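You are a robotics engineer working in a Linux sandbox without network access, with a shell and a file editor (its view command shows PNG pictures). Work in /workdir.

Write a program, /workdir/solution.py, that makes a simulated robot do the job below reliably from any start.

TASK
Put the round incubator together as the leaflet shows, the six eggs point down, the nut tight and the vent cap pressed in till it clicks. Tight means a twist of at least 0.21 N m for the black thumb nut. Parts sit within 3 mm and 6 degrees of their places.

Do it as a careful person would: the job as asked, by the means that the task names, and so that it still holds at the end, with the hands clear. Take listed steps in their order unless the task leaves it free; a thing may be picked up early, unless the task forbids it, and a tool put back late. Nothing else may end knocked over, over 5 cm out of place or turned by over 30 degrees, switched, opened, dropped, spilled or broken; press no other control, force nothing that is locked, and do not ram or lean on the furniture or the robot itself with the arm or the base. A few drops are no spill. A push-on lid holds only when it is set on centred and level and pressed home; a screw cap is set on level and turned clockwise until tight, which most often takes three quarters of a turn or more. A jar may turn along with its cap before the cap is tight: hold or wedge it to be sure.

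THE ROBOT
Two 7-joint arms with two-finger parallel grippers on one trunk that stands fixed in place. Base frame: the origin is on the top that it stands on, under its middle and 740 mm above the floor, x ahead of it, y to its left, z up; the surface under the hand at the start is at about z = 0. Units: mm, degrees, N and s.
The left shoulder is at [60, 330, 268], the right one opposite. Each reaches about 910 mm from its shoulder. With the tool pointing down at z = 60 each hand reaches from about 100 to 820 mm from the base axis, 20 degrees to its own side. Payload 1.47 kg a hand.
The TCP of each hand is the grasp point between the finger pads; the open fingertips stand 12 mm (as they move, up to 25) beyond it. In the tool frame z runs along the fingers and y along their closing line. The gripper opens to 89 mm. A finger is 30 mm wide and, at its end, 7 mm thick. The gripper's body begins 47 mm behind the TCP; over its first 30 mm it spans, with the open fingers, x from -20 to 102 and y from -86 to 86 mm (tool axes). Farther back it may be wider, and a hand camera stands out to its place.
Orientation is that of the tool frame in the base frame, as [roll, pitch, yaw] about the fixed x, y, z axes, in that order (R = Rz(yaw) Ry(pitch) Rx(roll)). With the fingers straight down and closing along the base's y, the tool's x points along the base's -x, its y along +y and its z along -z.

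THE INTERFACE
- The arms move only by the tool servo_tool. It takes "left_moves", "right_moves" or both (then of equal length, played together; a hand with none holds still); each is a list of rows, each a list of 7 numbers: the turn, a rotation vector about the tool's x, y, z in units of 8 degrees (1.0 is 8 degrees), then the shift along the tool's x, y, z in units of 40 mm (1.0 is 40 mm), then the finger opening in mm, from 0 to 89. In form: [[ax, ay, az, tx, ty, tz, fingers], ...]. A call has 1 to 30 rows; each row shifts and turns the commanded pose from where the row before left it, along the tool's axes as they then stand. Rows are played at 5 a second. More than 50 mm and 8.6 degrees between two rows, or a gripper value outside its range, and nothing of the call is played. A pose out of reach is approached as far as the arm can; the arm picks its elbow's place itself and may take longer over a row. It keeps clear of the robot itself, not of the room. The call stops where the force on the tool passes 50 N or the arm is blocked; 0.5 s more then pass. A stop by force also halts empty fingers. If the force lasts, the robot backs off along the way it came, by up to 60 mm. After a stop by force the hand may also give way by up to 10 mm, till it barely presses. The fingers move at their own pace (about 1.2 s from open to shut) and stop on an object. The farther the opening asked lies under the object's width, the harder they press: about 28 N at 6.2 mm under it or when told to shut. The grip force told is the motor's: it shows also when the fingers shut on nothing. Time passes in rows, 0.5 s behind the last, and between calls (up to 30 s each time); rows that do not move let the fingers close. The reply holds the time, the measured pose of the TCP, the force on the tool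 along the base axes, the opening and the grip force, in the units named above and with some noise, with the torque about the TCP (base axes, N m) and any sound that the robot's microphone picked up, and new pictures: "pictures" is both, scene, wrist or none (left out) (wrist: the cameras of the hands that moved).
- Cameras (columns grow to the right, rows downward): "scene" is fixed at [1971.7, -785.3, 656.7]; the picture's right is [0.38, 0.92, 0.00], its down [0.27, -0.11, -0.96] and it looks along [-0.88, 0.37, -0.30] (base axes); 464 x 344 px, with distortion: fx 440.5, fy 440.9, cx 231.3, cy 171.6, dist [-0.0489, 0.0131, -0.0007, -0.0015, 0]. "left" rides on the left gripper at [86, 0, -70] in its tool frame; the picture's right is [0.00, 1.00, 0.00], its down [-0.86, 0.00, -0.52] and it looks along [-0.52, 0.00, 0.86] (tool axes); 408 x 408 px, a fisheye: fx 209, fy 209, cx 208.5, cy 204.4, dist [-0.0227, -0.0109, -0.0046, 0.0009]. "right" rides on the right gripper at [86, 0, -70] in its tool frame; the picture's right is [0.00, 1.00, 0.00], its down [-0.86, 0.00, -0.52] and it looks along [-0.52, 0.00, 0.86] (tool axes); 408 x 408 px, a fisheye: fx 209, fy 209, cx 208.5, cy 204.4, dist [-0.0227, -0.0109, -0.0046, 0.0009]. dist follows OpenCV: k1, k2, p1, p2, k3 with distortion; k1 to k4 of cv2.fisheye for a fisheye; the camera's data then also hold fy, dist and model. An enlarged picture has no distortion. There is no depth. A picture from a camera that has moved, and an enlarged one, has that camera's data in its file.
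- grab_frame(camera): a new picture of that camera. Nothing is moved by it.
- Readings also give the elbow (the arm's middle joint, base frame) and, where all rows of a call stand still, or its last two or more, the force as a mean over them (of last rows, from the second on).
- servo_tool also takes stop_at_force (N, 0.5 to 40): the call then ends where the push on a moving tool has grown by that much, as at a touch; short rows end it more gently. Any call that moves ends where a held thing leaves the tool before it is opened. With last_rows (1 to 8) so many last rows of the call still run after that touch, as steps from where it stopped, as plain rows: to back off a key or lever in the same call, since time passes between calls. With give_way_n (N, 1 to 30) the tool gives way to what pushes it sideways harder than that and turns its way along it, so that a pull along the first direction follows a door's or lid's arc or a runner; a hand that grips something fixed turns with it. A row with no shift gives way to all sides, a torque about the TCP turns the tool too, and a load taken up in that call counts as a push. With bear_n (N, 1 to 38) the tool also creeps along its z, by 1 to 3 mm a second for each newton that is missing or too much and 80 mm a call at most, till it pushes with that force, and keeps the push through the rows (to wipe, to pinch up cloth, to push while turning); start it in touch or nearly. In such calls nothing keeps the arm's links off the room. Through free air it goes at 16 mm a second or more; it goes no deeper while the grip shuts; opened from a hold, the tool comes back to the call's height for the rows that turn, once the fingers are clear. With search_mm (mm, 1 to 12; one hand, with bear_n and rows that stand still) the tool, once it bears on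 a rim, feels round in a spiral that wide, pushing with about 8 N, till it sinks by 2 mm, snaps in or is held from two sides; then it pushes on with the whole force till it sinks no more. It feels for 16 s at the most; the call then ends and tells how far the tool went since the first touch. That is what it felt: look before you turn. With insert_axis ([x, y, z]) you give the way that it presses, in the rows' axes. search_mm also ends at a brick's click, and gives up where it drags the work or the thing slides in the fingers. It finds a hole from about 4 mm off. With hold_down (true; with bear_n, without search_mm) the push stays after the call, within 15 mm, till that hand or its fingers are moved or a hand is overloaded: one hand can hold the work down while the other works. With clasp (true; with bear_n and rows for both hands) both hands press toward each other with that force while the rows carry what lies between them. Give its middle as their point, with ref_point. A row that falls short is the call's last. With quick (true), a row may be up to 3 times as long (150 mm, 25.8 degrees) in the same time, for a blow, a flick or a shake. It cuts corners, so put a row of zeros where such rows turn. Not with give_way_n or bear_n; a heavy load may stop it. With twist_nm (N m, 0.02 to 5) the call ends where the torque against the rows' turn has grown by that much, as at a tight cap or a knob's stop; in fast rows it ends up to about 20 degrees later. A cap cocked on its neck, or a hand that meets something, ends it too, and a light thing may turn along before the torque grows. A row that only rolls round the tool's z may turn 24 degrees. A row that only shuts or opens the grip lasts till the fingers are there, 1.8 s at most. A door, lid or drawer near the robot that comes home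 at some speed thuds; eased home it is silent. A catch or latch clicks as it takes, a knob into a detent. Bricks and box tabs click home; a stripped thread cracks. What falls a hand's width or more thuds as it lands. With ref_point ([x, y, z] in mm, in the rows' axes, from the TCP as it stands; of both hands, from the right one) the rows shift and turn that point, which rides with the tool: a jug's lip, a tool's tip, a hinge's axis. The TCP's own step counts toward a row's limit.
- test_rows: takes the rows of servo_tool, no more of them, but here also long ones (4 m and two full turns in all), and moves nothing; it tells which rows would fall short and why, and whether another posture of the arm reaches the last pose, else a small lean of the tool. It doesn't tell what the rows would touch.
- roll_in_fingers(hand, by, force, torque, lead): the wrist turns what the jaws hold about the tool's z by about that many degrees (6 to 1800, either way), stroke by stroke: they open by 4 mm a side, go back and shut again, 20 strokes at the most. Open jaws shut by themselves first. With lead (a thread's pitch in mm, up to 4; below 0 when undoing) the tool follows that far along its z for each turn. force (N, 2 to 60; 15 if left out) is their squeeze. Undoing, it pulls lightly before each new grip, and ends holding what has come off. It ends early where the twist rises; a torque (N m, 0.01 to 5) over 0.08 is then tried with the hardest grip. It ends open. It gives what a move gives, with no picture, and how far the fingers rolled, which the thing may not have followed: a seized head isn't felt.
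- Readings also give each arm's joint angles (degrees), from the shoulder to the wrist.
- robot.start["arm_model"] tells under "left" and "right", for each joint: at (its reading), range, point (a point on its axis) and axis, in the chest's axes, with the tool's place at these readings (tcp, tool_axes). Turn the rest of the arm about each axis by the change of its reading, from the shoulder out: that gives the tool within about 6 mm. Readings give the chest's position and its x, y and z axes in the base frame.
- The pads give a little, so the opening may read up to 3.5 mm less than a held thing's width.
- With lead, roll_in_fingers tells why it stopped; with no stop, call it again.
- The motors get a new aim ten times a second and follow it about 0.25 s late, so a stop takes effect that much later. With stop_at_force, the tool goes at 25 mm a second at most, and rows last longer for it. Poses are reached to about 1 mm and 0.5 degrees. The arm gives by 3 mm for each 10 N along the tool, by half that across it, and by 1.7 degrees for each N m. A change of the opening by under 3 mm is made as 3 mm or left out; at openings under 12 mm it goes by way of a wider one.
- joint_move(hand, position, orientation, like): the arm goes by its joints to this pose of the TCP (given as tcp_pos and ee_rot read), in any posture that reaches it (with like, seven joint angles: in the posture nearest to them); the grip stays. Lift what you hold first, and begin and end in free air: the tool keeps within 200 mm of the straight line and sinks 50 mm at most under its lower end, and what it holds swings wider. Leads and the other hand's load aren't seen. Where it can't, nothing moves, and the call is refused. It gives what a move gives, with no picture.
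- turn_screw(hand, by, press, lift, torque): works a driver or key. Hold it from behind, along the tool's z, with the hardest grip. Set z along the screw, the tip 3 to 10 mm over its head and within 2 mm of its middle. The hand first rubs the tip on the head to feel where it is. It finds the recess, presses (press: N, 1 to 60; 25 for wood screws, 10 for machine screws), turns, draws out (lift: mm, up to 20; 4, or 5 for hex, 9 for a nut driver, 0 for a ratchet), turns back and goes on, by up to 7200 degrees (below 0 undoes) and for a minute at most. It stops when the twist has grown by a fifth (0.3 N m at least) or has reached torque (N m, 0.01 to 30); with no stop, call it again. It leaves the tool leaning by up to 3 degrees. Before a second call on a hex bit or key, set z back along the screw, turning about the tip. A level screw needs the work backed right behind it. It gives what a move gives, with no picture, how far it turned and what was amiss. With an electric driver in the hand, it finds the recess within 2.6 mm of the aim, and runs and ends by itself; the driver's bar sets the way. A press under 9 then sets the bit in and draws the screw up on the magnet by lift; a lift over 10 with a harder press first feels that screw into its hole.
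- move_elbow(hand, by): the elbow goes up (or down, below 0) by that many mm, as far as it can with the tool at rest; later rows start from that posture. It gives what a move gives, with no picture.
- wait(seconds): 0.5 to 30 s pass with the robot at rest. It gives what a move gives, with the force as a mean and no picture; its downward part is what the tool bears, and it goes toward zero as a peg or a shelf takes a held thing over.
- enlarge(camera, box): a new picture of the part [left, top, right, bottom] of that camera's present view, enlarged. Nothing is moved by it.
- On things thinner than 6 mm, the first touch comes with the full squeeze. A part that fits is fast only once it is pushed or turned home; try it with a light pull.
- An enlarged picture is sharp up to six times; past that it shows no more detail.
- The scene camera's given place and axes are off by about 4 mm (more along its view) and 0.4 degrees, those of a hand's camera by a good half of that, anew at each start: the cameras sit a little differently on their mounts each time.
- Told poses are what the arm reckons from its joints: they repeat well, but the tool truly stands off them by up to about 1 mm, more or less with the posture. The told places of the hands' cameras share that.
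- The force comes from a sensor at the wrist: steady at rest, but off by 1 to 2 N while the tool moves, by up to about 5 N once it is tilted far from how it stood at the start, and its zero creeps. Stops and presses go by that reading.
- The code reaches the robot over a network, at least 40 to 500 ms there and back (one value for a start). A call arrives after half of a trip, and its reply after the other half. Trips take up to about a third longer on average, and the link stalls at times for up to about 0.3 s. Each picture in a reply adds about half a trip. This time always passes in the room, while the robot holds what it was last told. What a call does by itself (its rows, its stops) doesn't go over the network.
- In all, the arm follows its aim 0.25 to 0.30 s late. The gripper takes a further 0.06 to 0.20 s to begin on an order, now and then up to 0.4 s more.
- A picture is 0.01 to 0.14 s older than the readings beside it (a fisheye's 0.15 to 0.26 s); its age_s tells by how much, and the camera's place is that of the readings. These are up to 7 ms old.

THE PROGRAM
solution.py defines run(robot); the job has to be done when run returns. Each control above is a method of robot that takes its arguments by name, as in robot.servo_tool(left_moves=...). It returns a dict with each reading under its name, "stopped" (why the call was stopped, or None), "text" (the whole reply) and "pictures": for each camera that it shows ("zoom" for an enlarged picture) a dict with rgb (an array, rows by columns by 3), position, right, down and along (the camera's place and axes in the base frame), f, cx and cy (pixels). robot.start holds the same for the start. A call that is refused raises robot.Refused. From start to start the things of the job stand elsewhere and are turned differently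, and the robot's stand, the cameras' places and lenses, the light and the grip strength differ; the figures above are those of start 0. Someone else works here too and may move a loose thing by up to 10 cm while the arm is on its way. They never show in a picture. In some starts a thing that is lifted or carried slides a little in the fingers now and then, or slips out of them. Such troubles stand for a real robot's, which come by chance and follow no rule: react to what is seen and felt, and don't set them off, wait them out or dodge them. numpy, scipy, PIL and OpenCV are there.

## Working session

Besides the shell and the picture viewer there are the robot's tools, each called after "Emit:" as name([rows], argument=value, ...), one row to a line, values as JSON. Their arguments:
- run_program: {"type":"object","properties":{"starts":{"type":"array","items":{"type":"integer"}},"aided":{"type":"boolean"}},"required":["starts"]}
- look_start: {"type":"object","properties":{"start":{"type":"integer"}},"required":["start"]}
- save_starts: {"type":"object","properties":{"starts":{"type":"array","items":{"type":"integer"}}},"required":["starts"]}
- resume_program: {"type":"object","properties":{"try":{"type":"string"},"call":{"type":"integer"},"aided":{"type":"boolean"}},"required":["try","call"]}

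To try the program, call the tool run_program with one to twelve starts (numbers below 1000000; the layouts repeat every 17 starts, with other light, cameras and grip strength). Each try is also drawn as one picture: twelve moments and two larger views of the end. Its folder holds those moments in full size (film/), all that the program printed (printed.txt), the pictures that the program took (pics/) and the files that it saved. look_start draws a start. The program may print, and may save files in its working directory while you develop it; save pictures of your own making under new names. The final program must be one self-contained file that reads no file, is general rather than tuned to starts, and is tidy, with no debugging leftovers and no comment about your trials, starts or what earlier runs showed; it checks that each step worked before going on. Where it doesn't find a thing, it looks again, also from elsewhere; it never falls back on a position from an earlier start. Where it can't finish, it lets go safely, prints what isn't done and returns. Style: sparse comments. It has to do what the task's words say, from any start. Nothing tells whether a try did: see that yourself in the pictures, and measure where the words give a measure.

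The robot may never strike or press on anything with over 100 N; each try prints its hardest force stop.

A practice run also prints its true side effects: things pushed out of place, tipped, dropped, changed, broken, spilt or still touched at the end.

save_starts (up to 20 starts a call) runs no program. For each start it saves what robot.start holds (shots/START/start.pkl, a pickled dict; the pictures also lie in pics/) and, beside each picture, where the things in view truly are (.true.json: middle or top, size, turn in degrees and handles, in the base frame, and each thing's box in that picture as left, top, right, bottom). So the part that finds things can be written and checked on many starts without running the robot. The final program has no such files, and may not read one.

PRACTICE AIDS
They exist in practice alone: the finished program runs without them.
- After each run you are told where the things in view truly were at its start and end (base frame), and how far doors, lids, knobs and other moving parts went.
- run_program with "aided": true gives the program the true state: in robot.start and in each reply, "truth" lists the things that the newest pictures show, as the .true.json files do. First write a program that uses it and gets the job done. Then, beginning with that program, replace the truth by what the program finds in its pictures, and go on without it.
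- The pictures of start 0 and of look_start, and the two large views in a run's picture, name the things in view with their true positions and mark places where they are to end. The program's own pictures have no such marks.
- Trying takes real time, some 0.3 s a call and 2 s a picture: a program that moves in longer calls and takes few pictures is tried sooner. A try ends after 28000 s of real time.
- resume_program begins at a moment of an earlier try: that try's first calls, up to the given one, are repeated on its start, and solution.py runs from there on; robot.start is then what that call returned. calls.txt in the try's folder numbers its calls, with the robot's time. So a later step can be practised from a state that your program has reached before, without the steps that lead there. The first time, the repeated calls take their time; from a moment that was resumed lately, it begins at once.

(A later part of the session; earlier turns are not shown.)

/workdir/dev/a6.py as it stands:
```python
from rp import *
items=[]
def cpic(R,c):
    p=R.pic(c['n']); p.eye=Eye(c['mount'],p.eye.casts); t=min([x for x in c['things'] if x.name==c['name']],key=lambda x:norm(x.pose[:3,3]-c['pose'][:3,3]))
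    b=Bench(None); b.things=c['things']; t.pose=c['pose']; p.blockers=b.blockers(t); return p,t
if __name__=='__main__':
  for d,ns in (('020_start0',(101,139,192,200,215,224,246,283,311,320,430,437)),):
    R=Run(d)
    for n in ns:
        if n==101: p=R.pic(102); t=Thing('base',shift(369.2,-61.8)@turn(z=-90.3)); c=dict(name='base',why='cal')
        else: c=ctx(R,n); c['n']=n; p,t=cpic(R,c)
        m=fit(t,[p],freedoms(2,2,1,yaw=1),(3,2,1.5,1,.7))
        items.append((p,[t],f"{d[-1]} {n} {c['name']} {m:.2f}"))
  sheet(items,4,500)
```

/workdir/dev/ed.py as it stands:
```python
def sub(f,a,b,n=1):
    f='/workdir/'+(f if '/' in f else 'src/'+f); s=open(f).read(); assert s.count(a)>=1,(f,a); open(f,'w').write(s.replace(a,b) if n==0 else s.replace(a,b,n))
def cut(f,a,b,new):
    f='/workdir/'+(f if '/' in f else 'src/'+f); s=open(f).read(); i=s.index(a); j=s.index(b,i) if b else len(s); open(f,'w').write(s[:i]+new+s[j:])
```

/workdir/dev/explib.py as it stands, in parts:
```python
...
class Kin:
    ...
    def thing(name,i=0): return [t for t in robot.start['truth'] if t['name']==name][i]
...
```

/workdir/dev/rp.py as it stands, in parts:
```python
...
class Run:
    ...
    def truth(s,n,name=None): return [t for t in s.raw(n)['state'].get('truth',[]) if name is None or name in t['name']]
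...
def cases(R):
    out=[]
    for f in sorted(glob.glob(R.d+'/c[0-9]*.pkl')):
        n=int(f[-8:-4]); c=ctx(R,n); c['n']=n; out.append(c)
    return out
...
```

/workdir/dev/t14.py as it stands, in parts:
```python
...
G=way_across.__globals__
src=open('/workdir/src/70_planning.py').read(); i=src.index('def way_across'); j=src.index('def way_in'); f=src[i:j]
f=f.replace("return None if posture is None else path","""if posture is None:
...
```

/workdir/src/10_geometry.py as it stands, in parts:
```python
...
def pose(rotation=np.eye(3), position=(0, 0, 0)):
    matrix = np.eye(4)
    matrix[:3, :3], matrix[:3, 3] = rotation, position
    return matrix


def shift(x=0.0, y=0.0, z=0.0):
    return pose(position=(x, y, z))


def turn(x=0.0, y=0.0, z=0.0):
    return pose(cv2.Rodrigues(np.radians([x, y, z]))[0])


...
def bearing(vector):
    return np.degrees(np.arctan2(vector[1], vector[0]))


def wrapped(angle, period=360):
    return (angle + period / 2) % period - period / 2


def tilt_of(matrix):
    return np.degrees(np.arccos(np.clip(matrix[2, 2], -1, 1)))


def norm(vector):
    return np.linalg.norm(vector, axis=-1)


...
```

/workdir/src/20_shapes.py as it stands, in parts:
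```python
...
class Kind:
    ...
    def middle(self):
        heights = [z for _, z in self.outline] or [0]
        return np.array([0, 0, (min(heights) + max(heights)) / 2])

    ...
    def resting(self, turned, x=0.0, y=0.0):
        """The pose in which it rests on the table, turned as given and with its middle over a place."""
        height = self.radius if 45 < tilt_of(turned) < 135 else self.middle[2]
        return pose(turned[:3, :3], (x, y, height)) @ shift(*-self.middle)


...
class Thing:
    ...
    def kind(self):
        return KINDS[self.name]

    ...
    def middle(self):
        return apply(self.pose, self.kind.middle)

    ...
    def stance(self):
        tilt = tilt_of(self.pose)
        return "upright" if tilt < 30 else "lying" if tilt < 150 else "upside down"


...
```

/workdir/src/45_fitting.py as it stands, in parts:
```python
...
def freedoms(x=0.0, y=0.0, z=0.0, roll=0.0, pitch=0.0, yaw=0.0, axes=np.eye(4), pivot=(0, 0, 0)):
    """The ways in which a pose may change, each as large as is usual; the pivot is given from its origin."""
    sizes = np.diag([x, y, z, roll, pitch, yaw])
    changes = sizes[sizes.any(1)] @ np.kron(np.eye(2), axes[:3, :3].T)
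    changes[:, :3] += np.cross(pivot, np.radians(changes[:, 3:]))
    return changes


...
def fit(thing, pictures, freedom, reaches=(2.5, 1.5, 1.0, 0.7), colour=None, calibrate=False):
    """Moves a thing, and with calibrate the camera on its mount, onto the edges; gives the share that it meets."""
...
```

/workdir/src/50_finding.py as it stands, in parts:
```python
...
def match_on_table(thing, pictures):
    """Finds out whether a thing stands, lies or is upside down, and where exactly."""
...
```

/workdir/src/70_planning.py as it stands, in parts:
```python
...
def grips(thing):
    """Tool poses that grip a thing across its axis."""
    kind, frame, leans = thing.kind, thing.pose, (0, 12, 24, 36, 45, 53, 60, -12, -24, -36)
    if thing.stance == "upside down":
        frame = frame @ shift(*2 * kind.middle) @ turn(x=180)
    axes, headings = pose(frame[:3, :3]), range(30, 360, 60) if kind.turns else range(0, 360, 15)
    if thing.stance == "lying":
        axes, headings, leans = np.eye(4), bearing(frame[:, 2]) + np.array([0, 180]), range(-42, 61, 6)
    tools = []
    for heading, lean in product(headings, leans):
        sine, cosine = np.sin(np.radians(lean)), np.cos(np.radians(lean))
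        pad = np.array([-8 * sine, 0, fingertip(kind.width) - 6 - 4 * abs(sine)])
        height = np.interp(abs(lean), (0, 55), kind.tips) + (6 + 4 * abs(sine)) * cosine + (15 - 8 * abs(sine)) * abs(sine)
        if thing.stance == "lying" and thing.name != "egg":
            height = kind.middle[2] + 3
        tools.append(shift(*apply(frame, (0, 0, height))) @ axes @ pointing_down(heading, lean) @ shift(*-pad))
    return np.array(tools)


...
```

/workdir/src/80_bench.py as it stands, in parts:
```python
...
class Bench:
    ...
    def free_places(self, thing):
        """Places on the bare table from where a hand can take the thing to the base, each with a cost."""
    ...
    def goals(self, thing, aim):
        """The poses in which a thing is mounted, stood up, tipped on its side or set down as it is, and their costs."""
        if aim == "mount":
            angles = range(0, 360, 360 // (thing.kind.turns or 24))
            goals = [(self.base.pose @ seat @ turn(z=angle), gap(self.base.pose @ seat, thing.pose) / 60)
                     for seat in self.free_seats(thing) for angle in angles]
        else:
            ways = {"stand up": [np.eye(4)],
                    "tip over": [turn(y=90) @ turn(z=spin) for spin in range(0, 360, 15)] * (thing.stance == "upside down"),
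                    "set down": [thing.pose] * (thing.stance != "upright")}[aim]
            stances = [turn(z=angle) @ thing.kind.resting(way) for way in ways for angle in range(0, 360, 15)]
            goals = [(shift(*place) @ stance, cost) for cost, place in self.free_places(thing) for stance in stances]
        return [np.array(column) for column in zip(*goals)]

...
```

```bash
cd /workdir; cat src/50_finding.py; cat dev/t25.py; cat dev/dbg.py; cat dev/build.sh
```

```text
# ---------------------------------------------------------------- finding things

class Table:
    """Where the table top reaches, and where it has been seen bare."""
    STEP = 5

    def __init__(self, pictures):
        self.grid = plane((-300, -1000), (1400, 1000), self.STEP, 0)
        views = sum(p.sample(p.share("table") * p.clear, p.project(self.grid)) > 0.6 for p in pictures)
        bare = cv2.morphologyEx(np.uint8(views >= 2), cv2.MORPH_OPEN, np.ones((7, 7)))
        _, patches, sizes, _ = cv2.connectedComponentsWithStats(bare)
        if len(sizes) < 2:
            raise Trouble("the table is not in sight")
        top = np.zeros_like(bare)
        cv2.fillConvexPoly(top, cv2.convexHull(cv2.findNonZero(np.uint8(patches == 1 + np.argmax(sizes[1:, 4])))), 1)
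        self.bare = views >= 1
        inward, outward = (cv2.distanceTransform(area, cv2.DIST_L2, 5) for area in (top, 1 - top))
        self.inside = self.STEP * (inward - outward)

    def depth(self, points):
        """How far inside the edge the points lie."""
        cells = np.round((points[..., :2] - self.grid[0, 0, :2]) / self.STEP).astype(int)
        cells = np.clip(cells, 0, np.array(self.inside.shape) - 1)
        return self.inside[cells[..., 0], cells[..., 1]]


def stand_points(spacing):
    """Points on the stand's board and foot, and rows of a point and its tangent along their edges."""
    across = np.linspace(-STAND_HALF_WIDTH, STAND_HALF_WIDTH, round(420 / spacing) + 1)
    faces, edges = [], []
    for end in STAND[1:]:
        side = np.linspace(STAND[0], end, round(norm(end - STAND[0]) / spacing) + 1)
        along = np.r_[0, end - STAND[0]] / norm(end - STAND[0])
        faces += [(x, *yz) for x in across for yz in side]
        edges += [(x, *yz, *along) for x in across[[0, -1]] for yz in side[1:-1]]
        edges += [(x, *yz, 1, 0, 0) for x in across[1:-1] for yz in side[[0, -1]]]
    return np.array(faces), np.array(edges)


def fit_stand(stand, pictures):
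    """Fits the stand with its lowest corner on the table; gives a score for the edges that are met."""
    shares = []
    for reaches, colour in ((7, 6), "ground"), ((8, 6, 5), None), ((5, 4), None):
        stand.pose = upward(stand.pose, -apply(stand.pose, stand_points(50)[0])[:, 2].min())
        shares.append(fit(stand, pictures, freedoms(5, 5, 0, 2, 2, 2), reaches, colour))
    return shares[0] / 2 + shares[2]


def find_stand(pictures, table, last=None):
    """The leaflet's stand: it is pale, has long straight edges, and no ground shows through it."""
    step, rim, brush = 3 * table.STEP, 20, np.ones((5, 5))
    cells = np.array([table.grid[::3, ::3] + (0, 0, z) for z in range(0, 330, step)])
    through = pale = border = 0
    for picture in pictures:
        ground, sheet = (cv2.morphologyEx(np.uint8(picture.share(colour) * picture.clear > 0.5), cv2.MORPH_OPEN, brush)
                         for colour in ("ground", "pale"))
        off_edge = cv2.distanceTransform(1 - (cv2.dilate(ground, brush) & cv2.dilate(sheet, brush)), cv2.DIST_L2, 3)
        pixels, scale = picture.project(cells), picture.scale(cells)
        through = through + (picture.sample(cv2.distanceTransform(ground, cv2.DIST_L2, 3), pixels) > 12 * scale)
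        pale = pale + picture.sample(sheet, pixels)
        border = border + (picture.sample(99 - off_edge, pixels) > 99 - 8 * scale)
    solid = np.float32(np.minimum(pale, 3) / 6 - np.minimum(through, 2))
    border = np.float32(np.minimum(border, 5) / 5 * (through == 0))
    places = cells[0, rim:-rim, rim:-rim]
    beyond = table.depth(places) < -40

    def gathered(volume, points):
        steps = np.clip(np.round(points / step).astype(int), (-rim, -rim, 0), (rim, rim, len(volume) - 1))
        return sum(volume[z, rim + x:, rim + y:][:len(places), :places.shape[1]] for x, y, z in steps) / len(steps)

    faces, edges = stand_points(50)
    guesses = []
    for roll, heading in product((0, 10, -10, 60, 75, 90, 120, -99), range(0, 360, 6)):
        turned = turn(z=heading) @ turn(x=roll)
        turned[2, 3] = -apply(turned, faces)[:, 2].min()
        score = gathered(solid, apply(turned, faces)) + gathered(border, apply(turned, edges[:, :3])) - 9 * beyond
        place = places[np.unravel_index(np.argmax(score), score.shape)]
        guesses.append((score.max() - abs(roll) / 1000, Thing("stand", shift(*place) @ turned)))

    def refined(guess):
        score, stand = guess
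        fit(stand, pictures, freedoms(15, 15, 3, 3, 2, 4), (20, 14, 10, 7), "ground")
        return fit_stand(stand, pictures) + 0.3 * score

    guesses = sorted(guesses, key=lambda guess: -guess[0])[:10]
    score, stand = max(guesses + [(guesses[0][0], copy(last))] * bool(last), key=refined)
    return stand if score > 0.45 else None


def find_holder(pictures, table, others):
    """The egg holder: a pale plate with six wells."""
    pale = sum(p.sample(p.share("pale") * p.clear, p.project(table.grid + (0, 0, 10))) for p in pictures)
    covered = np.float32(np.minimum(pale, 3) / 3 * (table.inside > 0) - table.bare)
    for other in others:
        covered[norm(table.grid - other.pose[:3, 3]) < other.kind.radius] = 0
    best = (0.3, None)
    for heading in range(0, 180, 5):
        local = apply(turn(z=-heading), plane((-120, -120), (121, 121), table.STEP, 0))
        plate = np.float32((np.abs(local[..., :2]) < (98, 64)).all(-1))
        score = cv2.filter2D(covered, -1, plate / plate.sum())
        if score.max() > best[0]:
            place = table.grid[np.unravel_index(np.argmax(score), score.shape)]
            best = score.max(), Thing("holder", shift(*place) @ turn(z=heading))
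    if best[1]:
        search(best[1], pictures, 12, 3, (-6, -3, 0, 3, 6))
        fit(best[1], pictures, freedoms(4, 4, yaw=3), (3, 2))
    return best[1]


def spots(name, pictures, table, others, centre=(490, 0, 0), reach=760, count=4):
    """The likeliest places where a kind of thing stands beside the others, as (score, position), best first."""
    kind = KINDS[name]
    step = 2.0 if reach < 200 and kind.radius < 50 else 4.0
    height = {"carousel": 14, "dome": 90}.get(name, kind.middle[2])
    grid = plane(np.subtract(centre, reach), np.add(centre, reach), step, centre[2] + height)
    core = band(17 * (name == "dome") / step, (1 if kind.radius > 23 else 0.8) * kind.radius / step)
    halo = band((kind.radius + 6) / step, (kind.radius + 16) / step)
    hits, bare = [], []
    for picture in pictures:
        pixels = picture.project(grid)
        clear = picture.sample(picture.clear, pixels)
        colour, wood = (picture.sample(picture.share(colour), pixels) * clear for colour in (kind.colour, "wood"))
        beside = clear - wood if name == "nut" else colour
        hits.append(cv2.filter2D(colour, -1, core) / np.maximum(cv2.filter2D(clear, -1, core), 0.7)
                    - cv2.filter2D(beside, -1, halo) / np.maximum(cv2.filter2D(clear, -1, halo), 0.3) / 2)
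        bare.append(cv2.filter2D(wood, -1, core))
    best = min(3, (len(pictures) + 1) // 2)
    score = np.sort(hits, 0)[-best:].mean(0) - np.sort(bare, 0)[-best:].mean(0) - 9 * (table.depth(grid) < 0)
    for other in others:
        if other.name != "holder" or name != "egg":
            for x, y, _, radius, *_ in solids_of(other):
                score[np.hypot(grid[..., 0] - x, grid[..., 1] - y) < radius + kind.radius - 12] = -9
    found = []
    for _ in range(count):
        cell = np.unravel_index(np.argmax(score), score.shape)
        found.append((float(score[cell]), np.r_[grid[cell][:2], centre[2]]))
        score[norm(grid - grid[cell]) < 1.6 * kind.radius] = -9
    return found


def best_views(thing, pictures, count=5):
    def worth(picture):
        pixels = picture.project(thing.middle + thing.kind.radius * SPHERE)
        return picture.sample(picture.clear, pixels).mean() ** 2 * picture.scale(thing.middle)
    return sorted(pictures, key=worth)[-count:]


def match(thing, pictures, reach=9, turned=False):
    """Fits a thing that is about where it is thought to be, at its known height; gives the share of its edges that are met."""
    pictures, kind, level = best_views(thing, pictures), thing.kind, thing.pose[2, 3]
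    if turned and kind.turns:
        search(thing, pictures, 40, 4, colour=kind.colour)
        search(thing, pictures, reach, 3, np.arange(-180 / kind.turns, 180 / kind.turns, 3))
    yaw = 3 * bool(kind.turns)
    search(thing, pictures, reach, 3, colour=kind.colour)
    fit(thing, pictures, freedoms(4, 4, yaw=yaw), (5, 3), kind.colour)
    search(thing, pictures, 6.5, np.clip(2 / pictures[-1].scale(thing.middle), 0.8, 3))
    met = fit(thing, pictures, freedoms(4, 4, 0.6, yaw=yaw))
    thing.pose = upward(thing.pose, level - thing.pose[2, 3])
    if turned and thing.name == "base":
        def panel(base):
            points = apply(base, [(110, y, 40) for y in (-20, 0, 20)])
            return sum(p.sample(p.share("teal"), p.project(points)).sum() for p in pictures)
        thing.pose = max((thing.pose @ turn(z=angle) for angle in (0, 120, 240)), key=panel)
    return met


def best_of(thing, starts, judge):
    """Gives a thing the best pose that is reached from one of the starts, without spinning it about its axis."""
    trials = [Thing(thing.name, start) for start in starts]
    met, best = max(((judge(trial), trial.pose) for trial in trials), key=lambda pair: pair[0])
    thing.pose = best if thing.kind.turns else best @ turn(z=bearing((inverse(best) @ thing.pose)[:, 0]))
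    return met


def match_on_table(thing, pictures):
    """Finds out whether a thing stands, lies or is upside down, and where exactly."""
    kind, place, pictures = thing.kind, thing.middle[:2], best_views(thing, pictures)

    def judge(trial):
        met = match(trial, pictures)
        if trial.stance == "lying":
            rolling = freedoms(2, 2, 0.6, 0, 1.5, 20, turn(z=bearing(trial.pose[:, 2])), trial.middle - trial.pose[:3, 3])
            met = fit(trial, pictures, rolling, (4, 3, 2, 1.5, 1, 0.7, 0.7))
            trial.pose = kind.resting(trial.pose, *trial.middle[:2])
        return met - 0.07 * (trial.stance != "upright") - 0.04 * (len(marks_of(trial, pictures[-1])) <= 64)

    starts, close = [kind.resting(levelled(thing.pose), *place)], not pictures[-1].wide
    if kind.lies and not (close and match(Thing(thing.name, starts[0]), pictures) > 0.8):
        starts += [kind.resting(turn(z=angle) @ turn(y=tilt), *place) for angle in range(0, 360, 45) for tilt in kind.lies]
        starts += [kind.resting(turn(x=180), *place)] * close
    return best_of(thing, starts, judge)


def match_in_well(thing, pictures):
    """Finds out where an egg stands in the holder, and how it leans."""
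    pictures = best_views(thing, pictures)

    def judge(trial):
        match(trial, pictures)
        return fit(trial, pictures, freedoms(2, 2, 0.5, 7, 7, pivot=trial.kind.middle), (3, 2.5, 2, 1.5, 1, 0.7, 0.7))

    return best_of(thing, [shift(*thing.middle[:2], 4)], judge)


def match_any_way(thing, pictures):
    """Finds out from several sides how a thing lies whose middle is about known."""
    kind, pictures = thing.kind, best_views(thing, pictures)
    tilts = (45, 90, 135, 170) if kind.lies else (10,)

    def judge(trial):
        if kind.turns:
            search(trial, pictures, 12, 4, np.arange(0, 360 / kind.turns, 5), trial.pose)
        fit(trial, pictures, tumbling(trial, 4, 10), (7, 5, 3), kind.colour)
        return fit(trial, pictures, tumbling(trial, 3, 8), (3, 2.5, 2, 1.5, 1, 0.7)) - tilt_of(trial.pose) / 3000

    return best_of(thing, [shift(*thing.middle) @ turn(z=heading) @ turn(y=tilt) @ shift(*-kind.middle)
                           for tilt, heading in [(0, 0), *product(tilts, range(0, 360, 45))]], judge)
from t8 import *
rng=np.random.default_rng(int(sys.argv[1]))
for s in map(int,sys.argv[2:]):
    b=bench_of(s); base=b.base
    for name,tilt in (('egg',84),('egg',180),('pot',90),('pot',180),('nut',90),('nut',180),('cap',90),('cap',180)):
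        t=b.named(name)[0]; old=t.pose
        for _ in range(999):
            xy=base.pose[:2,3]+polar(rng.uniform(130,300),rng.uniform(0,360))[:2]
            if b.table.depth(xy)>40 and b.obstacles('left',t).room(np.array([[*xy,20,25]]),table=False)[0]>12: break
        t.pose=t.kind.resting(turn(z=rng.uniform(0,360))@turn(y=tilt),*xy)
        line=f'{s} {name} {tilt} {xy.round()}: '; t0=time.time()
        for n in range(6):
            p=b.plan([t])
            if not p: line+='FAIL'; break
            line+=f"{p.hand[0]}{np.sign((t.pose@p.grasp)[2,0])*lean_of(t.pose@p.grasp):.0f}>{tilt_of(p.goal):.0f}{'!' if p.final else ''} "
            if p.final: break
            t.pose=p.goal
        t.pose=old
        print(line,round(time.time()-t0),flush=True)


# ---- practice-only logging
import pickle as _pk, time as _time, traceback as _tb
np.set_printoptions(precision=2, suppress=True, linewidth=220, legacy='1.25')
_LOG = open('log.txt', 'w'); _S = dict(n=0, truth={}, t=0, pic=0)
def _log(*a): print(f"{_S['t']:6.1f} #{_S['n']}", *a, file=_LOG, flush=True)
def _ps(m): return f"{m[:3,3].round(1)} tilt {tilt_of(m):.1f} yaw {bearing(m[:,0]):.1f}"
def _wrap(cls, name, after):
    old = getattr(cls, name)
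    def new(self, *a, **k):
        try: r = old(self, *a, **k)
        except Trouble as e:
            if not hasattr(e, 'logged'): _log('!!', name, e)
            e.logged = 1; raise
        after(self, r, *a, **k); return r
    setattr(cls, name, new)
def _call(self, r, control, **k):
    _S['n'] += 1; _S['t'] = r.get('t', _S['t'])
    if r.get('stopped') or r.get('heard'): _log('   ', control, {x: y for x, y in k.items() if 'moves' not in x}, 'stopped:', str(r.get('stopped')).split('; the commanded')[0].replace('the force on the tool changed by as much as was asked', 'touch'), 'heard:', r.get('heard'))
    if 'fall short' in r.get('text', ''): _log('    test', r['text'][:200])
    for cam, p in (r.get('pictures') or {}).items():
        _S['pic'] += 1
        d = dict(p, hand=k.get('camera'), name=f"{_S['n']:04d}", state={x: y for x, y in self.readings.items() if x not in ('pictures', 'text', 'arm_model')})
        _pk.dump(d, open(f"p{_S['n']:04d}.pkl", 'wb'))
    for t in r.get('truth') or ():
        seen = _S['truth'].setdefault(t['name'], [])
        key = (np.array(t['centre']), t['tilt'])
        if not any(norm(key[0] - c) < 2.5 and abs(key[1] - a) < 2 for c, a in seen):
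            if _S['pic'] > 12: _log('      truth', t['name'], t['centre'], 'tilt', t['tilt'], 'yaw', t['yaw'])
            seen.append(key)
_wrap(Rig, 'call', _call)
_fit = fit
def fit(thing, pictures, *a, **k):
    m = _fit(thing, pictures, *a, **k); _S['met'] = m; _S.setdefault('mets', []).append(m); return m
_examine = Bench.examine
def _ex(s, thing, pictures):
    before = thing.pose; m = _examine(s, thing, pictures)
    if len(pictures) < 4: _log('  examine', thing.name, round(m, 2), _ps(thing.pose), 'moved', (thing.pose - before)[:3, 3])
    return m
Bench.examine = _ex
_any = match_any_way
def match_any_way(thing, pictures):
    before = thing.middle; m = _any(thing, pictures); _log('  any_way', thing.name, round(m, 2), 'from', before, 'middle', thing.middle, _ps(thing.pose)); return m
_wrap(Bench, 'book', lambda s, r, t: _log('  book', t.name, t.seat is not None))
_wrap(Bench, 'find_base', lambda s, r, *a: _log('  find_base', r, _ps(s.base.pose)))
_wrap(Bench, 'find_on_table', lambda s, r, t, *a: _log('  find_on_table', t.name, r, _ps(t.pose)))
def _fob(s, t, pictures):
    _pk.dump(dict(name=t.name, pose=t.pose, things=[(x.name, x.pose, x.seat) for x in s.things]), open(f"b{_S['n']:04d}.pkl", 'wb'))
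    r = _fob0(s, t, pictures); _log('  find_on_base', t.name, r, _ps(t.pose)); return r
_fob0 = Bench.find_on_base; Bench.find_on_base = _fob
_wrap(Bench, 'take_stock', lambda s, r, *a: _log('stock', [(t.name, t.pose[:2, 3].round().tolist(), round(tilt_of(t.pose))) for t in s.things], s.stand and _ps(s.stand.pose)))
_wrap(Bench, 'plan', lambda s, p, *a: _log('!! no plan', [(t.name, t.middle) for t in a[0]]) if not p else _log('PLAN', p.thing.name, p.hand, _ps(p.thing.pose), 'lean', round(float(lean_of(p.thing.pose @ p.grasp))), 'heading', round(heading_of(p.thing.pose @ p.grasp)), '->', _ps(p.goal), 'final' if p.final else 'relay'))
_wrap(Job, 'calibrate', lambda s, r, h: _log('calibrate', h, np.array(_S['mets'][-3:]), s.rig.eyes[h].mount, _ps(s.bench.base.pose)))
_wrap(Job, 'take', lambda s, r, p: _log('  take', r, s.rig.width(p.hand), s.rig.read(p.hand, 'grip_force')))
_me = Job.measure
def _measure(s, hand, thing, *a, **k):
    _S['mets'] = []
    try: r = _me(s, hand, thing, *a, **k)
    except Trouble: _log('  measure FAILED', thing.name, np.array(_S['mets'])); raise
    _log('  measure', thing.name, np.array(_S['mets']), _ps(r), 'moved', (r - thing.pose)[:3, 3]); return r
Job.measure = _measure
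_hold = Job.check_hold
def _check_hold(s):
    hand, thing = s.load; before = s.held; _S['mets'] = []
    try: _hold(s)
    finally: _log('  hold', np.array(_S['mets']), np.r_[apply(s.held, thing.kind.middle) - apply(before, thing.kind.middle), rotation_vector(s.held @ inverse(before))], 'width', s.rig.width(hand))
Job.check_hold = _check_hold
_wrap(Job, 'lower', lambda s, r, g, *a: _log('  lower', (s.rig.tool(s.load[0]) @ s.held - g)[:3, 3], s.rig.read(s.load[0], 'wrist_force')))
#_wrap(Job, 'feel_in', lambda s, r, g, *a: _log('  feel_in', (s.rig.tool(s.load[0]) @ s.held - g)[:3, 3], s.rig.read(s.load[0], 'wrist_force')))
_wrap(Job, 'tighten', lambda s, r, *a: _log('  tighten', r))
_wrap(Job, 'press_home', lambda s, r, *a: _log('  pressed'))
_wrap(Job, 'find_again', lambda s, r, h, t: _log('  find_again', t.name, _ps(t.pose)))
_psm = plan_stand_move
def plan_stand_move(b, g):
    p = _psm(b, g); _log('STAND', len(g), _ps(b.stand.pose), p and (p.hand, p.grasp[:3, 3], round(float(lean_of(b.stand.pose @ p.grasp))), _ps(p.goal))); return p
_wrap(Job, 'move_stand', lambda *a: 0)
_wrap(Job, 'mount', lambda *a: 0)
_wrap(Job, 'recover', lambda *a: 0)
_wrap(Bench, 'plan_onward', lambda s, p, *a: _log('  ONWARD', _ps(p.goal), 'final' if p.final else 'relay'))
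_cu = Job.close_up
def _close_up(s, hand, thing, *a):
    p = _cu(s, hand, thing, *a)
    _pk.dump(dict(name=thing.name, pose=thing.pose, why='/'.join(f.name for f in _tb.extract_stack()[-6:-1] if f.name[0] != '_' and f.name != 'new'), things=[(t.name, t.pose, t.seat) for t in s.bench.things], mount=s.rig.eyes[hand].mount), open(f"c{_S['n']:04d}.pkl", 'wb'))
    return p
Job.close_up = _close_up
_run = run
def run(robot):
    _pk.dump(dict(robot.start), open('start.pkl', 'wb'))
    t0 = _time.time()
    try: _run(robot)
    except Exception: _log(_tb.format_exc()); print(_tb.format_exc()[-300:])
    _log('END real', round(_time.time() - t0))
_wrap(Bench, 'refine', lambda s, r, *a: _log('refined', [(t.name, t.pose[:2, 3].round().tolist(), round(tilt_of(t.pose))) for t in s.things], s.stand and _ps(s.stand.pose)))
#!/bin/bash
# usage: build.sh [extra files]  -> solution.py
cd /workdir; cat src/[1-9]*.py "$@" > solution.py
```

```bash
cd /workdir; cat dev/ed.py; python - <<'E'
import sys; sys.path.insert(0,'dev')
from ed import *
sub('src/70_planning.py','height = kind.middle[2] + 3','height = kind.outline[-1][1] - 4.5')
sub('src/80_bench.py','''            goals = [(shift(*place) @ stance, cost) for cost, place in self.free_places(thing) for stance in stances]''',
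'''            goals = [(shift(*place) @ stance, cost + 6 * stance[0, 2])       # best with its top towards the robot
                     for cost, place in self.free_places(thing) for stance in stances]''')
E
cat dev/t24.py; dev/build.sh; cd dev; (timeout 560 python t25.py 1 0 2 3 > /tmp/o1 2>&1 &) ; timeout 560 python t25.py 2 12 14 16 > /tmp/o2 2>&1; sleep 5; grep -v "nut 180" /tmp/o1 /tmp/o2 | cut -c1-120
```

```text
def sub(f,a,b,n=1):
    f='/workdir/'+(f if '/' in f else 'src/'+f); s=open(f).read(); assert s.count(a)>=1,(f,a); open(f,'w').write(s.replace(a,b) if n==0 else s.replace(a,b,n))
def cut(f,a,b,new):
    f='/workdir/'+(f if '/' in f else 'src/'+f); s=open(f).read(); i=s.index(a); j=s.index(b,i) if b else len(s); open(f,'w').write(s[:i]+new+s[j:])
from a6 import *
import time
for d in sys.argv[1:]:
  R=Run(d)
  for c in cases(R):
    if 'locate' not in c['why'] or c['name']!='egg': continue
    n=c['n']; p,t=cpic(R,c)
    T=min([x for x in R.truth(n,'hatching egg') if x['name']=='hatching egg'],key=lambda x:norm(x['centre']-t.middle))
    if T['tilt']<30 or T['centre'][2]>40: continue
    t0=time.time(); m=match_on_table(t,[p])
    print(d,n,T['centre'],T['tilt'],T['yaw'],'->',round(m,2),t.middle.round(1),round(tilt_of(t.pose)),round(bearing(t.pose[:,2])),'view',round(np.degrees(np.arccos(abs(t.pose[:3,2]@(t.middle-p.told[:3,3]))/norm(t.middle-p.told[:3,3])))),round(time.time()-t0,1))
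/tmp/o1:0 egg 84 [192. 101.]: l36>0!  4
/tmp/o1:0 egg 180 [314. 149.]: l-36>90 l48>0 l0>0!  4
/tmp/o1:0 pot 90 [295.  42.]: r-30>0 l0>0!  3
/tmp/o1:0 pot 180 [ 313. -150.]: r53>90 r-24>90 r-18>90 r-12>90 r-12>90 r-12>90  5
/tmp/o1:0 nut 90 [ 564. -236.]: r36>0!  2
/tmp/o1:0 cap 90 [ 486. -186.]: r30>0!  3
/tmp/o1:0 cap 180 [ 508. -159.]: r-36>90 r54>0 r0>0!  15
/tmp/o1:2 egg 84 [426. 312.]: l60>0!  1
/tmp/o1:2 egg 180 [652. 283.]: l53>90 l-30>0 l0>0!  2
/tmp/o1:2 pot 90 [487. 287.]: l-0>90 l-30>0 l0>0!  2
/tmp/o1:2 pot 180 [ 414. -126.]: r53>90 r0>90 r0>90 r0>90 r0>90 r0>90  6
/tmp/o1:2 nut 90 [ 450. -147.]: r30>0!  2
/tmp/o1:2 cap 90 [493. 344.]: l-30>0 l0>0!  2
/tmp/o1:2 cap 180 [629. 167.]: l53>90 l-30>0 l0>0!  3
/tmp/o1:3 egg 84 [542. 168.]: l24>0!  1
/tmp/o1:3 egg 180 [356. 298.]: l-36>90 l-30>0 l0>0!  3
/tmp/o1:3 pot 90 [560. 222.]: l-30>0 l0>0!  2
/tmp/o1:3 pot 180 [624. 238.]: l53>90 l-30>0 l0>0!  3
/tmp/o1:3 nut 90 [522. -97.]: l36>0!  2
/tmp/o1:3 cap 90 [365. 333.]: l-30>0 l0>0!  3
/tmp/o1:3 cap 180 [482. 244.]: l53>90 l48>0 l0>0!  3
/tmp/o2:12 egg 84 [632. 100.]: l60>0!  1
/tmp/o2:12 egg 180 [289. 200.]: l-36>90 l-30>0 l0>0!  4
/tmp/o2:12 pot 90 [597. 136.]: l-30>0 l0>0!  2
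/tmp/o2:12 pot 180 [ 630. -131.]: l53>90 l0>90 l0>90 r54>0 l0>0!  6
/tmp/o2:12 nut 90 [526. 259.]: l-30>0!  2
/tmp/o2:12 cap 90 [547. 190.]: l30>0!  1
/tmp/o2:12 cap 180 [697. 104.]: l53>90 l48>0 l0>0!  4
/tmp/o2:14 egg 84 [367. 132.]: l-24>0 l0>0!  3
/tmp/o2:14 egg 180 [ 584. -158.]: r-36>90 l-30>0 l0>0!  5
/tmp/o2:14 pot 90 [469.  73.]: FAIL 0
/tmp/o2:14 pot 180 [ 535. -154.]: r-36>90 l-30>0 l0>0!  5
/tmp/o2:14 nut 90 [425. 103.]: l42>0!  2
/tmp/o2:14 cap 90 [443. 228.]: l-30>0 l0>0!  3
/tmp/o2:14 cap 180 [531.  78.]: l53>90 r-30>0 l0>0!  6
/tmp/o2:16 egg 84 [ 182. -106.]: r60>0!  2
/tmp/o2:16 egg 180 [ 168. -153.]: r-36>90 l-12>90 l-6>90 l-6>90 l-6>90 l-6>90  5
/tmp/o2:16 pot 90 [ 176. -161.]: r-12>90 r0>90 r0>90 r0>90 r0>90 r0>90  7
/tmp/o2:16 pot 180 [ 193. -123.]: r-36>90 l-18>90 l-6>90 l-6>90 l-6>90 l-6>90  6
/tmp/o2:16 nut 90 [122. -96.]: r-6>90 r30>0!  3
/tmp/o2:16 cap 90 [ 181. -101.]: r-30>0 l0>0!  9
/tmp/o2:16 cap 180 [ 324. -348.]: r-36>90 r-30>0 r0>0!  8
```

```bash
cd /workdir; python - <<'E'
import sys; sys.path.insert(0,'dev')
from ed import *
cut('src/80_bench.py','            stances = [turn(z=angle)','        return [np.array(column)','''            stances = [(turn(z=angle) @ thing.kind.resting(way), (aim == "set down") * abs(wrapped(angle - 90)) / 20)
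                       for way in ways for angle in range(0, 360, 15)]
            goals = [(shift(*place) @ stance, cost + extra) for cost, place in self.free_places(thing)
                     for stance, extra in stances]
''')
sub('src/80_bench.py','tipped on its side or set down as it is, and their costs','tipped over or set down turned by a quarter, and their costs')
E
dev/build.sh; cd dev; sed -i "s/,('nut',180)//" t25.py; (timeout 560 python t25.py 1 0 2 3 > /tmp/o1 2>&1 &) ; timeout 560 python t25.py 2 12 14 16 > /tmp/o2 2>&1; sleep 5; grep -h "pot\|egg" /tmp/o1 /tmp/o2 | cut -c1-120; ls ../runs | grep start1$; ls ../runs | grep start12$
```

```text
0 egg 84 [192. 101.]: l36>0!  3
0 egg 180 [314. 149.]: l-36>90 l48>0 l0>0!  5
0 pot 90 [295.  42.]: r-30>0 l0>0!  3
0 pot 180 [ 313. -150.]: r-36>90 r54>0 r-12>0!  5
2 egg 84 [575. 291.]: l60>0!  1
2 egg 180 [ 657. -166.]: r53>90 r-0>90 r30>0!  4
2 pot 90 [448. 253.]: l-36>0 l0>0!  2
2 pot 180 [487. 287.]: l53>90 l54>0 l0>0!  3
3 egg 84 [284. 269.]: l-12>84 l60>0!  2
3 egg 180 [322. 152.]: l-36>90 l-30>0 l0>0!  3
3 pot 90 [ 553. -149.]: r0>90 r-30>0 l0>0!  3
3 pot 180 [579. 167.]: l53>90 l-30>0 l0>0!  3
12 egg 84 [632. 100.]: l60>0!  1
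12 egg 180 [289. 200.]: l-36>90 l-30>0 l0>0!  3
12 pot 90 [597. 136.]: l-30>0 l0>0!  2
12 pot 180 [ 630. -131.]: l53>90 l0>90 l0>90 l-30>0 l0>0!  5
14 egg 84 [ 595. -142.]: r24>0!  2
14 egg 180 [367. 132.]: r53>90 l-30>0 l0>0!  5
14 pot 90 [ 584. -158.]: r-30>0 l0>0!  4
14 pot 180 [469.  73.]: l53>90 l54>0 l0>0!  4
16 egg 84 [215. -88.]: r-0>84 r-0>84 r24>0!  4
16 egg 180 [ 264. -472.]: r-36>90 r-36>0 r0>0!  5
16 pot 90 [ 182. -106.]: r-36>0 l0>0!  5
16 pot 180 [ 181. -205.]: r-36>90 l-30>0 l0>0!  9
002_start1
013_start1
015_start1
045_start1
047_start1
048_start1
003_start12
004_start12
005_start12
015_start12
020_start12
031_start12
041_start12
048_start12
```

```bash
cd /workdir/dev; cat > t26.py <<'E'
from a6 import *
import time, a6
for d in sys.argv[1:]:
  R=Run(d)
  for c in cases(R):
    if 'locate' not in c['why'] or c['name']!='egg': continue
    n=c['n']; p,t=cpic(R,c)
    T=min([x for x in R.truth(n,'hatching egg') if x['name']=='hatching egg'],key=lambda x:norm(x['centre']-t.middle))
    if T['tilt']<30 or T['centre'][2]>40: continue
    match_on_table(t,[p]); out=[]
    for tilt in (76,80,84,88,92,96,100,104):
        tr=Thing('egg',t.kind.resting(turn(z=bearing(t.pose[:,2]))@turn(y=tilt),*t.middle[:2]))
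        rolling = freedoms(2, 2, 0.6, 0, 0.2, 20, turn(z=bearing(tr.pose[:, 2])), tr.middle - tr.pose[:3, 3])
        out.append(round(fit(tr,[p],rolling,(4, 3, 2, 1.5, 1, 0.7, 0.7)),2))
    print(d,n,T['centre'],T['tilt'],'->',round(tilt_of(t.pose)),out,'view',round(np.degrees(np.arccos(abs(t.pose[:3,2]@(t.middle-p.told[:3,3]))/norm(t.middle-p.told[:3,3])))))
E
(timeout 500 python t26.py 048_start12 041_start12 > /tmp/o1 2>&1 &); timeout 500 python t26.py 048_start1 047_start1 045_start1 031_start12; sleep 20; cat /tmp/o1
```

```text
048_start1 292 [649.0, -46.0, 20.0] 84 -> 81 [0.69, 0.92, 0.83, 0.62, 0.58, 0.57, 0.55, 0.54] view 55
048_start1 405 [649.0, -46.0, 20.0] 84 -> 81 [0.74, 0.92, 0.83, 0.63, 0.61, 0.58, 0.56, 0.55] view 58
048_start1 423 [640.0, -59.0, 21.0] 84 -> 82 [0.69, 0.93, 0.88, 0.66, 0.61, 0.58, 0.55, 0.54] view 54
048_start1 441 [620.0, -79.0, 21.0] 84 -> 82 [0.68, 0.92, 0.88, 0.67, 0.64, 0.59, 0.57, 0.55] view 54
048_start1 459 [600.0, -98.0, 21.0] 84 -> 82 [0.68, 0.93, 0.86, 0.64, 0.61, 0.58, 0.54, 0.53] view 54
048_start1 477 [579.0, -119.0, 21.0] 84 -> 83 [0.71, 0.86, 0.95, 0.7, 0.58, 0.52, 0.49, 0.47] view 31Traceback (most recent call last):
  File "/workdir/dev/t26.py", line 4, in <module>
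    R=Run(d)
  File "/workdir/dev/rp.py", line 7, in __init__
    s.start=pickle.load(open(s.d+'/start.pkl','rb')); s.arms={h:Arm(s.start['arm_model'][h],s.start) for h in HANDS}
                        ~~~~^^^^^^^^^^^^^^^^^^^^^^^
FileNotFoundError: [Errno 2] No such file or directory: '/workdir/runs/045_start1/start.pkl'
```

```bash
cd /workdir/dev; sleep 45; cat /tmp/o1; df -h /workdir | tail -1; du -sh ../runs
```

```text
048_start12 349 [301.0, 267.0, 21.0] 84 -> 86 [0.58, 0.76, 0.85, 0.94, 0.94, 0.76, 0.62, 0.78] view 60
048_start12 374 [379.0, 230.0, 21.0] 99 -> 102 [0.41, 0.43, 0.44, 0.45, 0.62, 0.71, 0.83, 0.94] view 51
048_start12 383 [379.0, 230.0, 21.0] 99 -> 101 [0.61, 0.63, 0.6, 0.62, 0.77, 0.81, 0.87, 0.93] view 69
048_start12 391 [379.0, 230.0, 21.0] 99 -> 98 [0.42, 0.45, 0.51, 0.57, 0.62, 0.87, 0.88, 0.64] view 46
048_start12 399 [379.0, 230.0, 21.0] 99 -> 99 [0.36, 0.49, 0.51, 0.57, 0.63, 0.85, 0.94, 0.68] view 36
048_start12 406 [379.0, 230.0, 21.0] 99 -> 100 [0.33, 0.37, 0.37, 0.44, 0.49, 0.79, 0.97, 0.85] view 29
048_start12 414 [379.0, 230.0, 21.0] 99 -> 102 [0.41, 0.42, 0.45, 0.44, 0.62, 0.73, 0.84, 0.94] view 52
048_start12 423 [379.0, 230.0, 21.0] 99 -> 101 [0.66, 0.62, 0.65, 0.75, 0.8, 0.83, 0.88, 0.94] view 69
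048_start12 426 [379.0, 230.0, 21.0] 99 -> 98 [0.39, 0.4, 0.53, 0.51, 0.63, 0.87, 0.9, 0.66] view 41
048_start12 434 [379.0, 230.0, 21.0] 99 -> 98 [0.43, 0.49, 0.55, 0.59, 0.63, 0.88, 0.9, 0.63] view 46
048_start12 442 [379.0, 230.0, 21.0] 99 -> 99 [0.37, 0.49, 0.52, 0.59, 0.65, 0.84, 0.94, 0.69] view 35
048_start12 451 [379.0, 230.0, 21.0] 99 -> 98 [0.38, 0.43, 0.51, 0.54, 0.64, 0.87, 0.91, 0.69] view 40
048_start12 460 [379.0, 230.0, 21.0] 99 -> 96 [0.47, 0.49, 0.54, 0.62, 0.79, 0.87, 0.75, 0.63] view 61
048_start12 469 [379.0, 230.0, 21.0] 99 -> 102 [0.42, 0.45, 0.46, 0.47, 0.49, 0.68, 0.82, 0.93] view 51
048_start12 477 [379.0, 230.0, 21.0] 99 -> 98 [0.4, 0.37, 0.51, 0.56, 0.64, 0.89, 0.9, 0.66] view 46
048_start12 486 [379.0, 230.0, 21.0] 99 -> 99 [0.41, 0.37, 0.4, 0.47, 0.59, 0.92, 0.96, 0.85] view 21
048_start12 489 [379.0, 230.0, 21.0] 99 -> 99 [0.43, 0.47, 0.56, 0.53, 0.81, 0.97, 0.96, 0.9] view 12
048_start12 507 [361.0, 223.0, 27.0] 180 -> 180 [0.21, 0.22, 0.22, 0.25, 0.25, 0.26, 0.27, 0.24] view 28
048_start12 520 [361.0, 223.0, 27.0] 180 -> 180 [0.52, 0.51, 0.49, 0.5, 0.51, 0.56, 0.58, 0.58] view 28
048_start12 533 [361.0, 223.0, 27.0] 180 -> 180 [0.29, 0.26, 0.29, 0.29, 0.26, 0.29, 0.29, 0.26] view 27
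048_start12 595 [378.0, 221.0, 27.0] 180 -> 180 [0.25, 0.23, 0.22, 0.23, 0.24, 0.18, 0.21, 0.26] view 28
048_start12 608 [378.0, 221.0, 27.0] 180 -> 180 [0.44, 0.47, 0.47, 0.52, 0.51, 0.42, 0.48, 0.45] view 28
048_start12 621 [378.0, 221.0, 27.0] 180 -> 180 [0.29, 0.27, 0.3, 0.29, 0.17, 0.23, 0.23, 0.24] view 26
041_start12 372 [301.0, 267.0, 21.0] 84 -> 87 [0.49, 0.53, 0.78, 0.91, 0.93, 0.83, 0.67, 0.76] view 60
041_start12 381 [301.0, 267.0, 21.0] 84 -> 97 [0.48, 0.51, 0.72, 0.86, 0.91, 0.87, 0.71, 0.65] view 56
041_start12 389 [301.0, 267.0, 21.0] 84 -> 81 [0.63, 0.86, 0.7, 0.59, 0.58, 0.55, 0.51, 0.54] view 53
041_start12 398 [301.0, 267.0, 21.0] 84 -> 97 [0.72, 0.78, 0.82, 0.87, 0.92, 0.91, 0.82, 0.62] view 60
041_start12 406 [301.0, 267.0, 21.0] 84 -> 86 [0.54, 0.62, 0.89, 0.9, 0.77, 0.63, 0.69, 0.67] view 37
041_start12 414 [301.0, 267.0, 21.0] 84 -> 86 [0.46, 0.61, 0.92, 0.92, 0.76, 0.69, 0.69, 0.74] view 36
041_start12 417 [301.0, 267.0, 21.0] 84 -> 87 [0.52, 0.63, 0.82, 0.93, 0.93, 0.81, 0.73, 0.77] view 59
041_start12 426 [301.0, 267.0, 21.0] 84 -> 87 [0.48, 0.64, 0.83, 0.89, 0.93, 0.88, 0.7, 0.73] view 66
041_start12 434 [301.0, 267.0, 21.0] 84 -> 81 [0.65, 0.84, 0.62, 0.57, 0.58, 0.56, 0.53, 0.55] view 54
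041_start12 443 [301.0, 267.0, 21.0] 84 -> 97 [0.76, 0.8, 0.83, 0.87, 0.92, 0.92, 0.81, 0.63] view 60
041_start12 451 [301.0, 267.0, 21.0] 84 -> 86 [0.52, 0.58, 0.93, 0.89, 0.78, 0.67, 0.66, 0.68] view 32
041_start12 454 [301.0, 267.0, 21.0] 84 -> 87 [0.54, 0.62, 0.81, 0.93, 0.93, 0.79, 0.58, 0.75] view 60
041_start12 463 [301.0, 267.0, 21.0] 84 -> 87 [0.51, 0.51, 0.79, 0.89, 0.92, 0.87, 0.73, 0.67] view 65
041_start12 472 [301.0, 267.0, 21.0] 84 -> 86 [0.49, 0.71, 0.9, 0.88, 0.71, 0.7, 0.63, 0.61] view 37
041_start12 475 [301.0, 267.0, 21.0] 84 -> 87 [0.5, 0.56, 0.8, 0.92, 0.93, 0.8, 0.74, 0.73] view 59
041_start12 483 [301.0, 267.0, 21.0] 84 -> 97 [0.68, 0.72, 0.8, 0.86, 0.92, 0.91, 0.78, 0.71] view 59
041_start12 491 [301.0, 267.0, 21.0] 84 -> 97 [0.63, 0.77, 0.84, 0.9, 0.95, 0.92, 0.77, 0.75] view 59
041_start12 499 [301.0, 267.0, 21.0] 84 -> 86 [0.5, 0.67, 0.91, 0.92, 0.78, 0.68, 0.67, 0.65] view 36
041_start12 502 [301.0, 267.0, 21.0] 84 -> 87 [0.51, 0.58, 0.8, 0.92, 0.93, 0.82, 0.71, 0.8] view 60
041_start12 511 [301.0, 267.0, 21.0] 84 -> 97 [0.51, 0.49, 0.67, 0.87, 0.91, 0.88, 0.73, 0.68] view 55
/dev/vda        252G  6.0G   76G   8% /
4.5G	../runs
```

```bash
cd /workdir; python - <<'E'
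import sys; sys.path.insert(0,'dev')
from ed import *
sub('src/50_finding.py','''            trial.pose = kind.resting(trial.pose, *trial.middle[:2])
''','''            trial.pose = kind.resting(trial.pose, *trial.middle[:2])
            met -= abs(tilt_of(trial.pose) - kind.lies[0]) / 250
''')
E
dev/build.sh; cd dev; (timeout 500 python t24.py 048_start12 > /tmp/o1 2>&1 &); timeout 500 python t24.py 041_start12 048_start1; sleep 10; cat /tmp/o1
```

```text
041_start12 372 [301.0, 267.0, 21.0] 84 97.0 -> 0.77 [300.7 266.1  21.1] 87 -175 view 60 0.8
041_start12 381 [301.0, 267.0, 21.0] 84 97.0 -> 0.73 [298.8 267.5  21.1] 87 -175 view 65 0.8
041_start12 389 [301.0, 267.0, 21.0] 84 97.0 -> 0.76 [298.7 268.4  21.1] 81 -174 view 53 0.9
041_start12 398 [301.0, 267.0, 21.0] 84 97.0 -> 0.73 [301.7 266.1  21.1] 97 -177 view 60 0.9
041_start12 406 [301.0, 267.0, 21.0] 84 97.0 -> 0.82 [301.3 266.4  21.1] 86 -176 view 37 1.0
041_start12 414 [301.0, 267.0, 21.0] 84 97.0 -> 0.84 [301.4 266.2  21.1] 86 -175 view 36 1.0
041_start12 417 [301.0, 267.0, 21.0] 84 97.0 -> 0.79 [300.9 266.4  21.1] 87 -175 view 59 1.0
041_start12 426 [301.0, 267.0, 21.0] 84 97.0 -> 0.75 [298.6 267.6  21.1] 87 -175 view 66 0.9
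041_start12 434 [301.0, 267.0, 21.0] 84 97.0 -> 0.75 [298.8 268.2  21.1] 81 -175 view 54 0.8
041_start12 443 [301.0, 267.0, 21.0] 84 97.0 -> 0.74 [301.9 266.1  21.1] 97 -177 view 60 0.9
041_start12 451 [301.0, 267.0, 21.0] 84 97.0 -> 0.82 [301.7 266.6  21.1] 86 -176 view 32 0.8
041_start12 454 [301.0, 267.0, 21.0] 84 97.0 -> 0.78 [301.1 266.5  21.1] 87 -175 view 60 0.8
041_start12 463 [301.0, 267.0, 21.0] 84 97.0 -> 0.74 [298.8 267.3  21.1] 87 -175 view 65 0.9
041_start12 472 [301.0, 267.0, 21.0] 84 97.0 -> 0.8 [301.3 266.4  21.1] 86 -177 view 37 0.9
041_start12 475 [301.0, 267.0, 21.0] 84 97.0 -> 0.78 [301.  266.2  21.1] 87 -175 view 59 0.8
041_start12 483 [301.0, 267.0, 21.0] 84 97.0 -> 0.73 [301.8 266.   21.1] 97 -177 view 59 0.9
041_start12 491 [301.0, 267.0, 21.0] 84 97.0 -> 0.76 [301.  266.3  21.1] 86 -174 view 70 0.8
041_start12 499 [301.0, 267.0, 21.0] 84 97.0 -> 0.83 [301.1 266.5  21.1] 86 -175 view 36 1.0
041_start12 502 [301.0, 267.0, 21.0] 84 97.0 -> 0.77 [301.  266.5  21.1] 87 -175 view 60 1.1
041_start12 511 [301.0, 267.0, 21.0] 84 97.0 -> 0.72 [298.5 267.5  21.1] 87 -175 view 65 1.0
048_start1 292 [649.0, -46.0, 20.0] 84 -57.0 -> 0.82 [648.9 -47.3  21.1] 81 53 view 55 1.0
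048_start1 405 [649.0, -46.0, 20.0] 84 -57.0 -> 0.8 [649.  -47.3  21.1] 81 53 view 58 1.0
048_start1 423 [640.0, -59.0, 21.0] 84 -89.0 -> 0.84 [639.5 -59.7  21.1] 82 23 view 54 1.0
048_start1 441 [620.0, -79.0, 21.0] 84 -88.0 -> 0.83 [620.  -79.9  21.1] 82 23 view 54 1.0
048_start1 459 [600.0, -98.0, 21.0] 84 -89.0 -> 0.83 [599.9 -99.3  21.1] 82 23 view 54 1.0
048_start1 477 [579.0, -119.0, 21.0] 84 -88.0 -> 0.84 [ 579.  -119.7   21.1] 83 23 view 31 1.0
048_start12 349 [301.0, 267.0, 21.0] 84 97.0 -> 0.79 [301.4 266.6  21.1] 86 -175 view 60 0.8
048_start12 374 [379.0, 230.0, 21.0] 99 73.0 -> 0.71 [379.6 229.1  21.1] 102 172 view 51 0.9
048_start12 383 [379.0, 230.0, 21.0] 99 73.0 -> 0.7 [377.3 230.6  21.1] 101 174 view 69 0.9
048_start12 391 [379.0, 230.0, 21.0] 99 73.0 -> 0.76 [376.9 231.2  21.1] 98 173 view 46 1.0
048_start12 399 [379.0, 230.0, 21.0] 99 73.0 -> 0.77 [377.1 231.3  21.1] 99 173 view 36 1.2
048_start12 406 [379.0, 230.0, 21.0] 99 73.0 -> 0.79 [379.5 229.   21.1] 100 172 view 29 1.0
048_start12 414 [379.0, 230.0, 21.0] 99 73.0 -> 0.71 [379.7 228.9  21.1] 102 172 view 52 1.0
048_start12 423 [379.0, 230.0, 21.0] 99 73.0 -> 0.71 [377.4 230.4  21.1] 101 173 view 69 1.0
048_start12 426 [379.0, 230.0, 21.0] 99 73.0 -> 0.77 [376.4 231.   21.1] 98 173 view 41 1.0
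048_start12 434 [379.0, 230.0, 21.0] 99 73.0 -> 0.78 [376.9 231.1  21.1] 98 173 view 46 0.9
048_start12 442 [379.0, 230.0, 21.0] 99 73.0 -> 0.77 [376.9 231.1  21.1] 99 173 view 35 0.9
048_start12 451 [379.0, 230.0, 21.0] 99 73.0 -> 0.77 [375.8 230.6  21.1] 98 174 view 40 1.0
048_start12 460 [379.0, 230.0, 21.0] 99 73.0 -> 0.71 [378.8 229.4  21.1] 96 173 view 61 1.0
048_start12 469 [379.0, 230.0, 21.0] 99 73.0 -> 0.7 [377.  230.2  21.1] 102 173 view 51 1.0
048_start12 477 [379.0, 230.0, 21.0] 99 73.0 -> 0.77 [376.6 230.8  21.1] 98 173 view 46 1.0
048_start12 486 [379.0, 230.0, 21.0] 99 73.0 -> 0.8 [380.  229.2  21.1] 99 172 view 21 0.9
048_start12 489 [379.0, 230.0, 21.0] 99 73.0 -> 0.82 [374.7 230.1  21.1] 84 -7 view 15 1.0
048_start12 507 [361.0, 223.0, 27.0] 180 93.0 -> 0.85 [360.9 222.2  27.5] 180 -90 view 28 1.0
048_start12 520 [361.0, 223.0, 27.0] 180 93.0 -> 0.86 [359.  223.6  27.5] 180 -90 view 28 1.0
048_start12 533 [361.0, 223.0, 27.0] 180 93.0 -> 0.87 [361.  221.9  27.5] 180 -90 view 27 0.9
048_start12 595 [378.0, 221.0, 27.0] 180 138.0 -> 0.85 [378.4 220.4  27.5] 180 -90 view 28 1.0
048_start12 608 [378.0, 221.0, 27.0] 180 138.0 -> 0.86 [376.1 221.7  27.5] 180 -90 view 28 1.0
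048_start12 621 [378.0, 221.0, 27.0] 180 138.0 -> 0.86 [378.8 220.4  27.5] 180 -90 view 26 0.9
```

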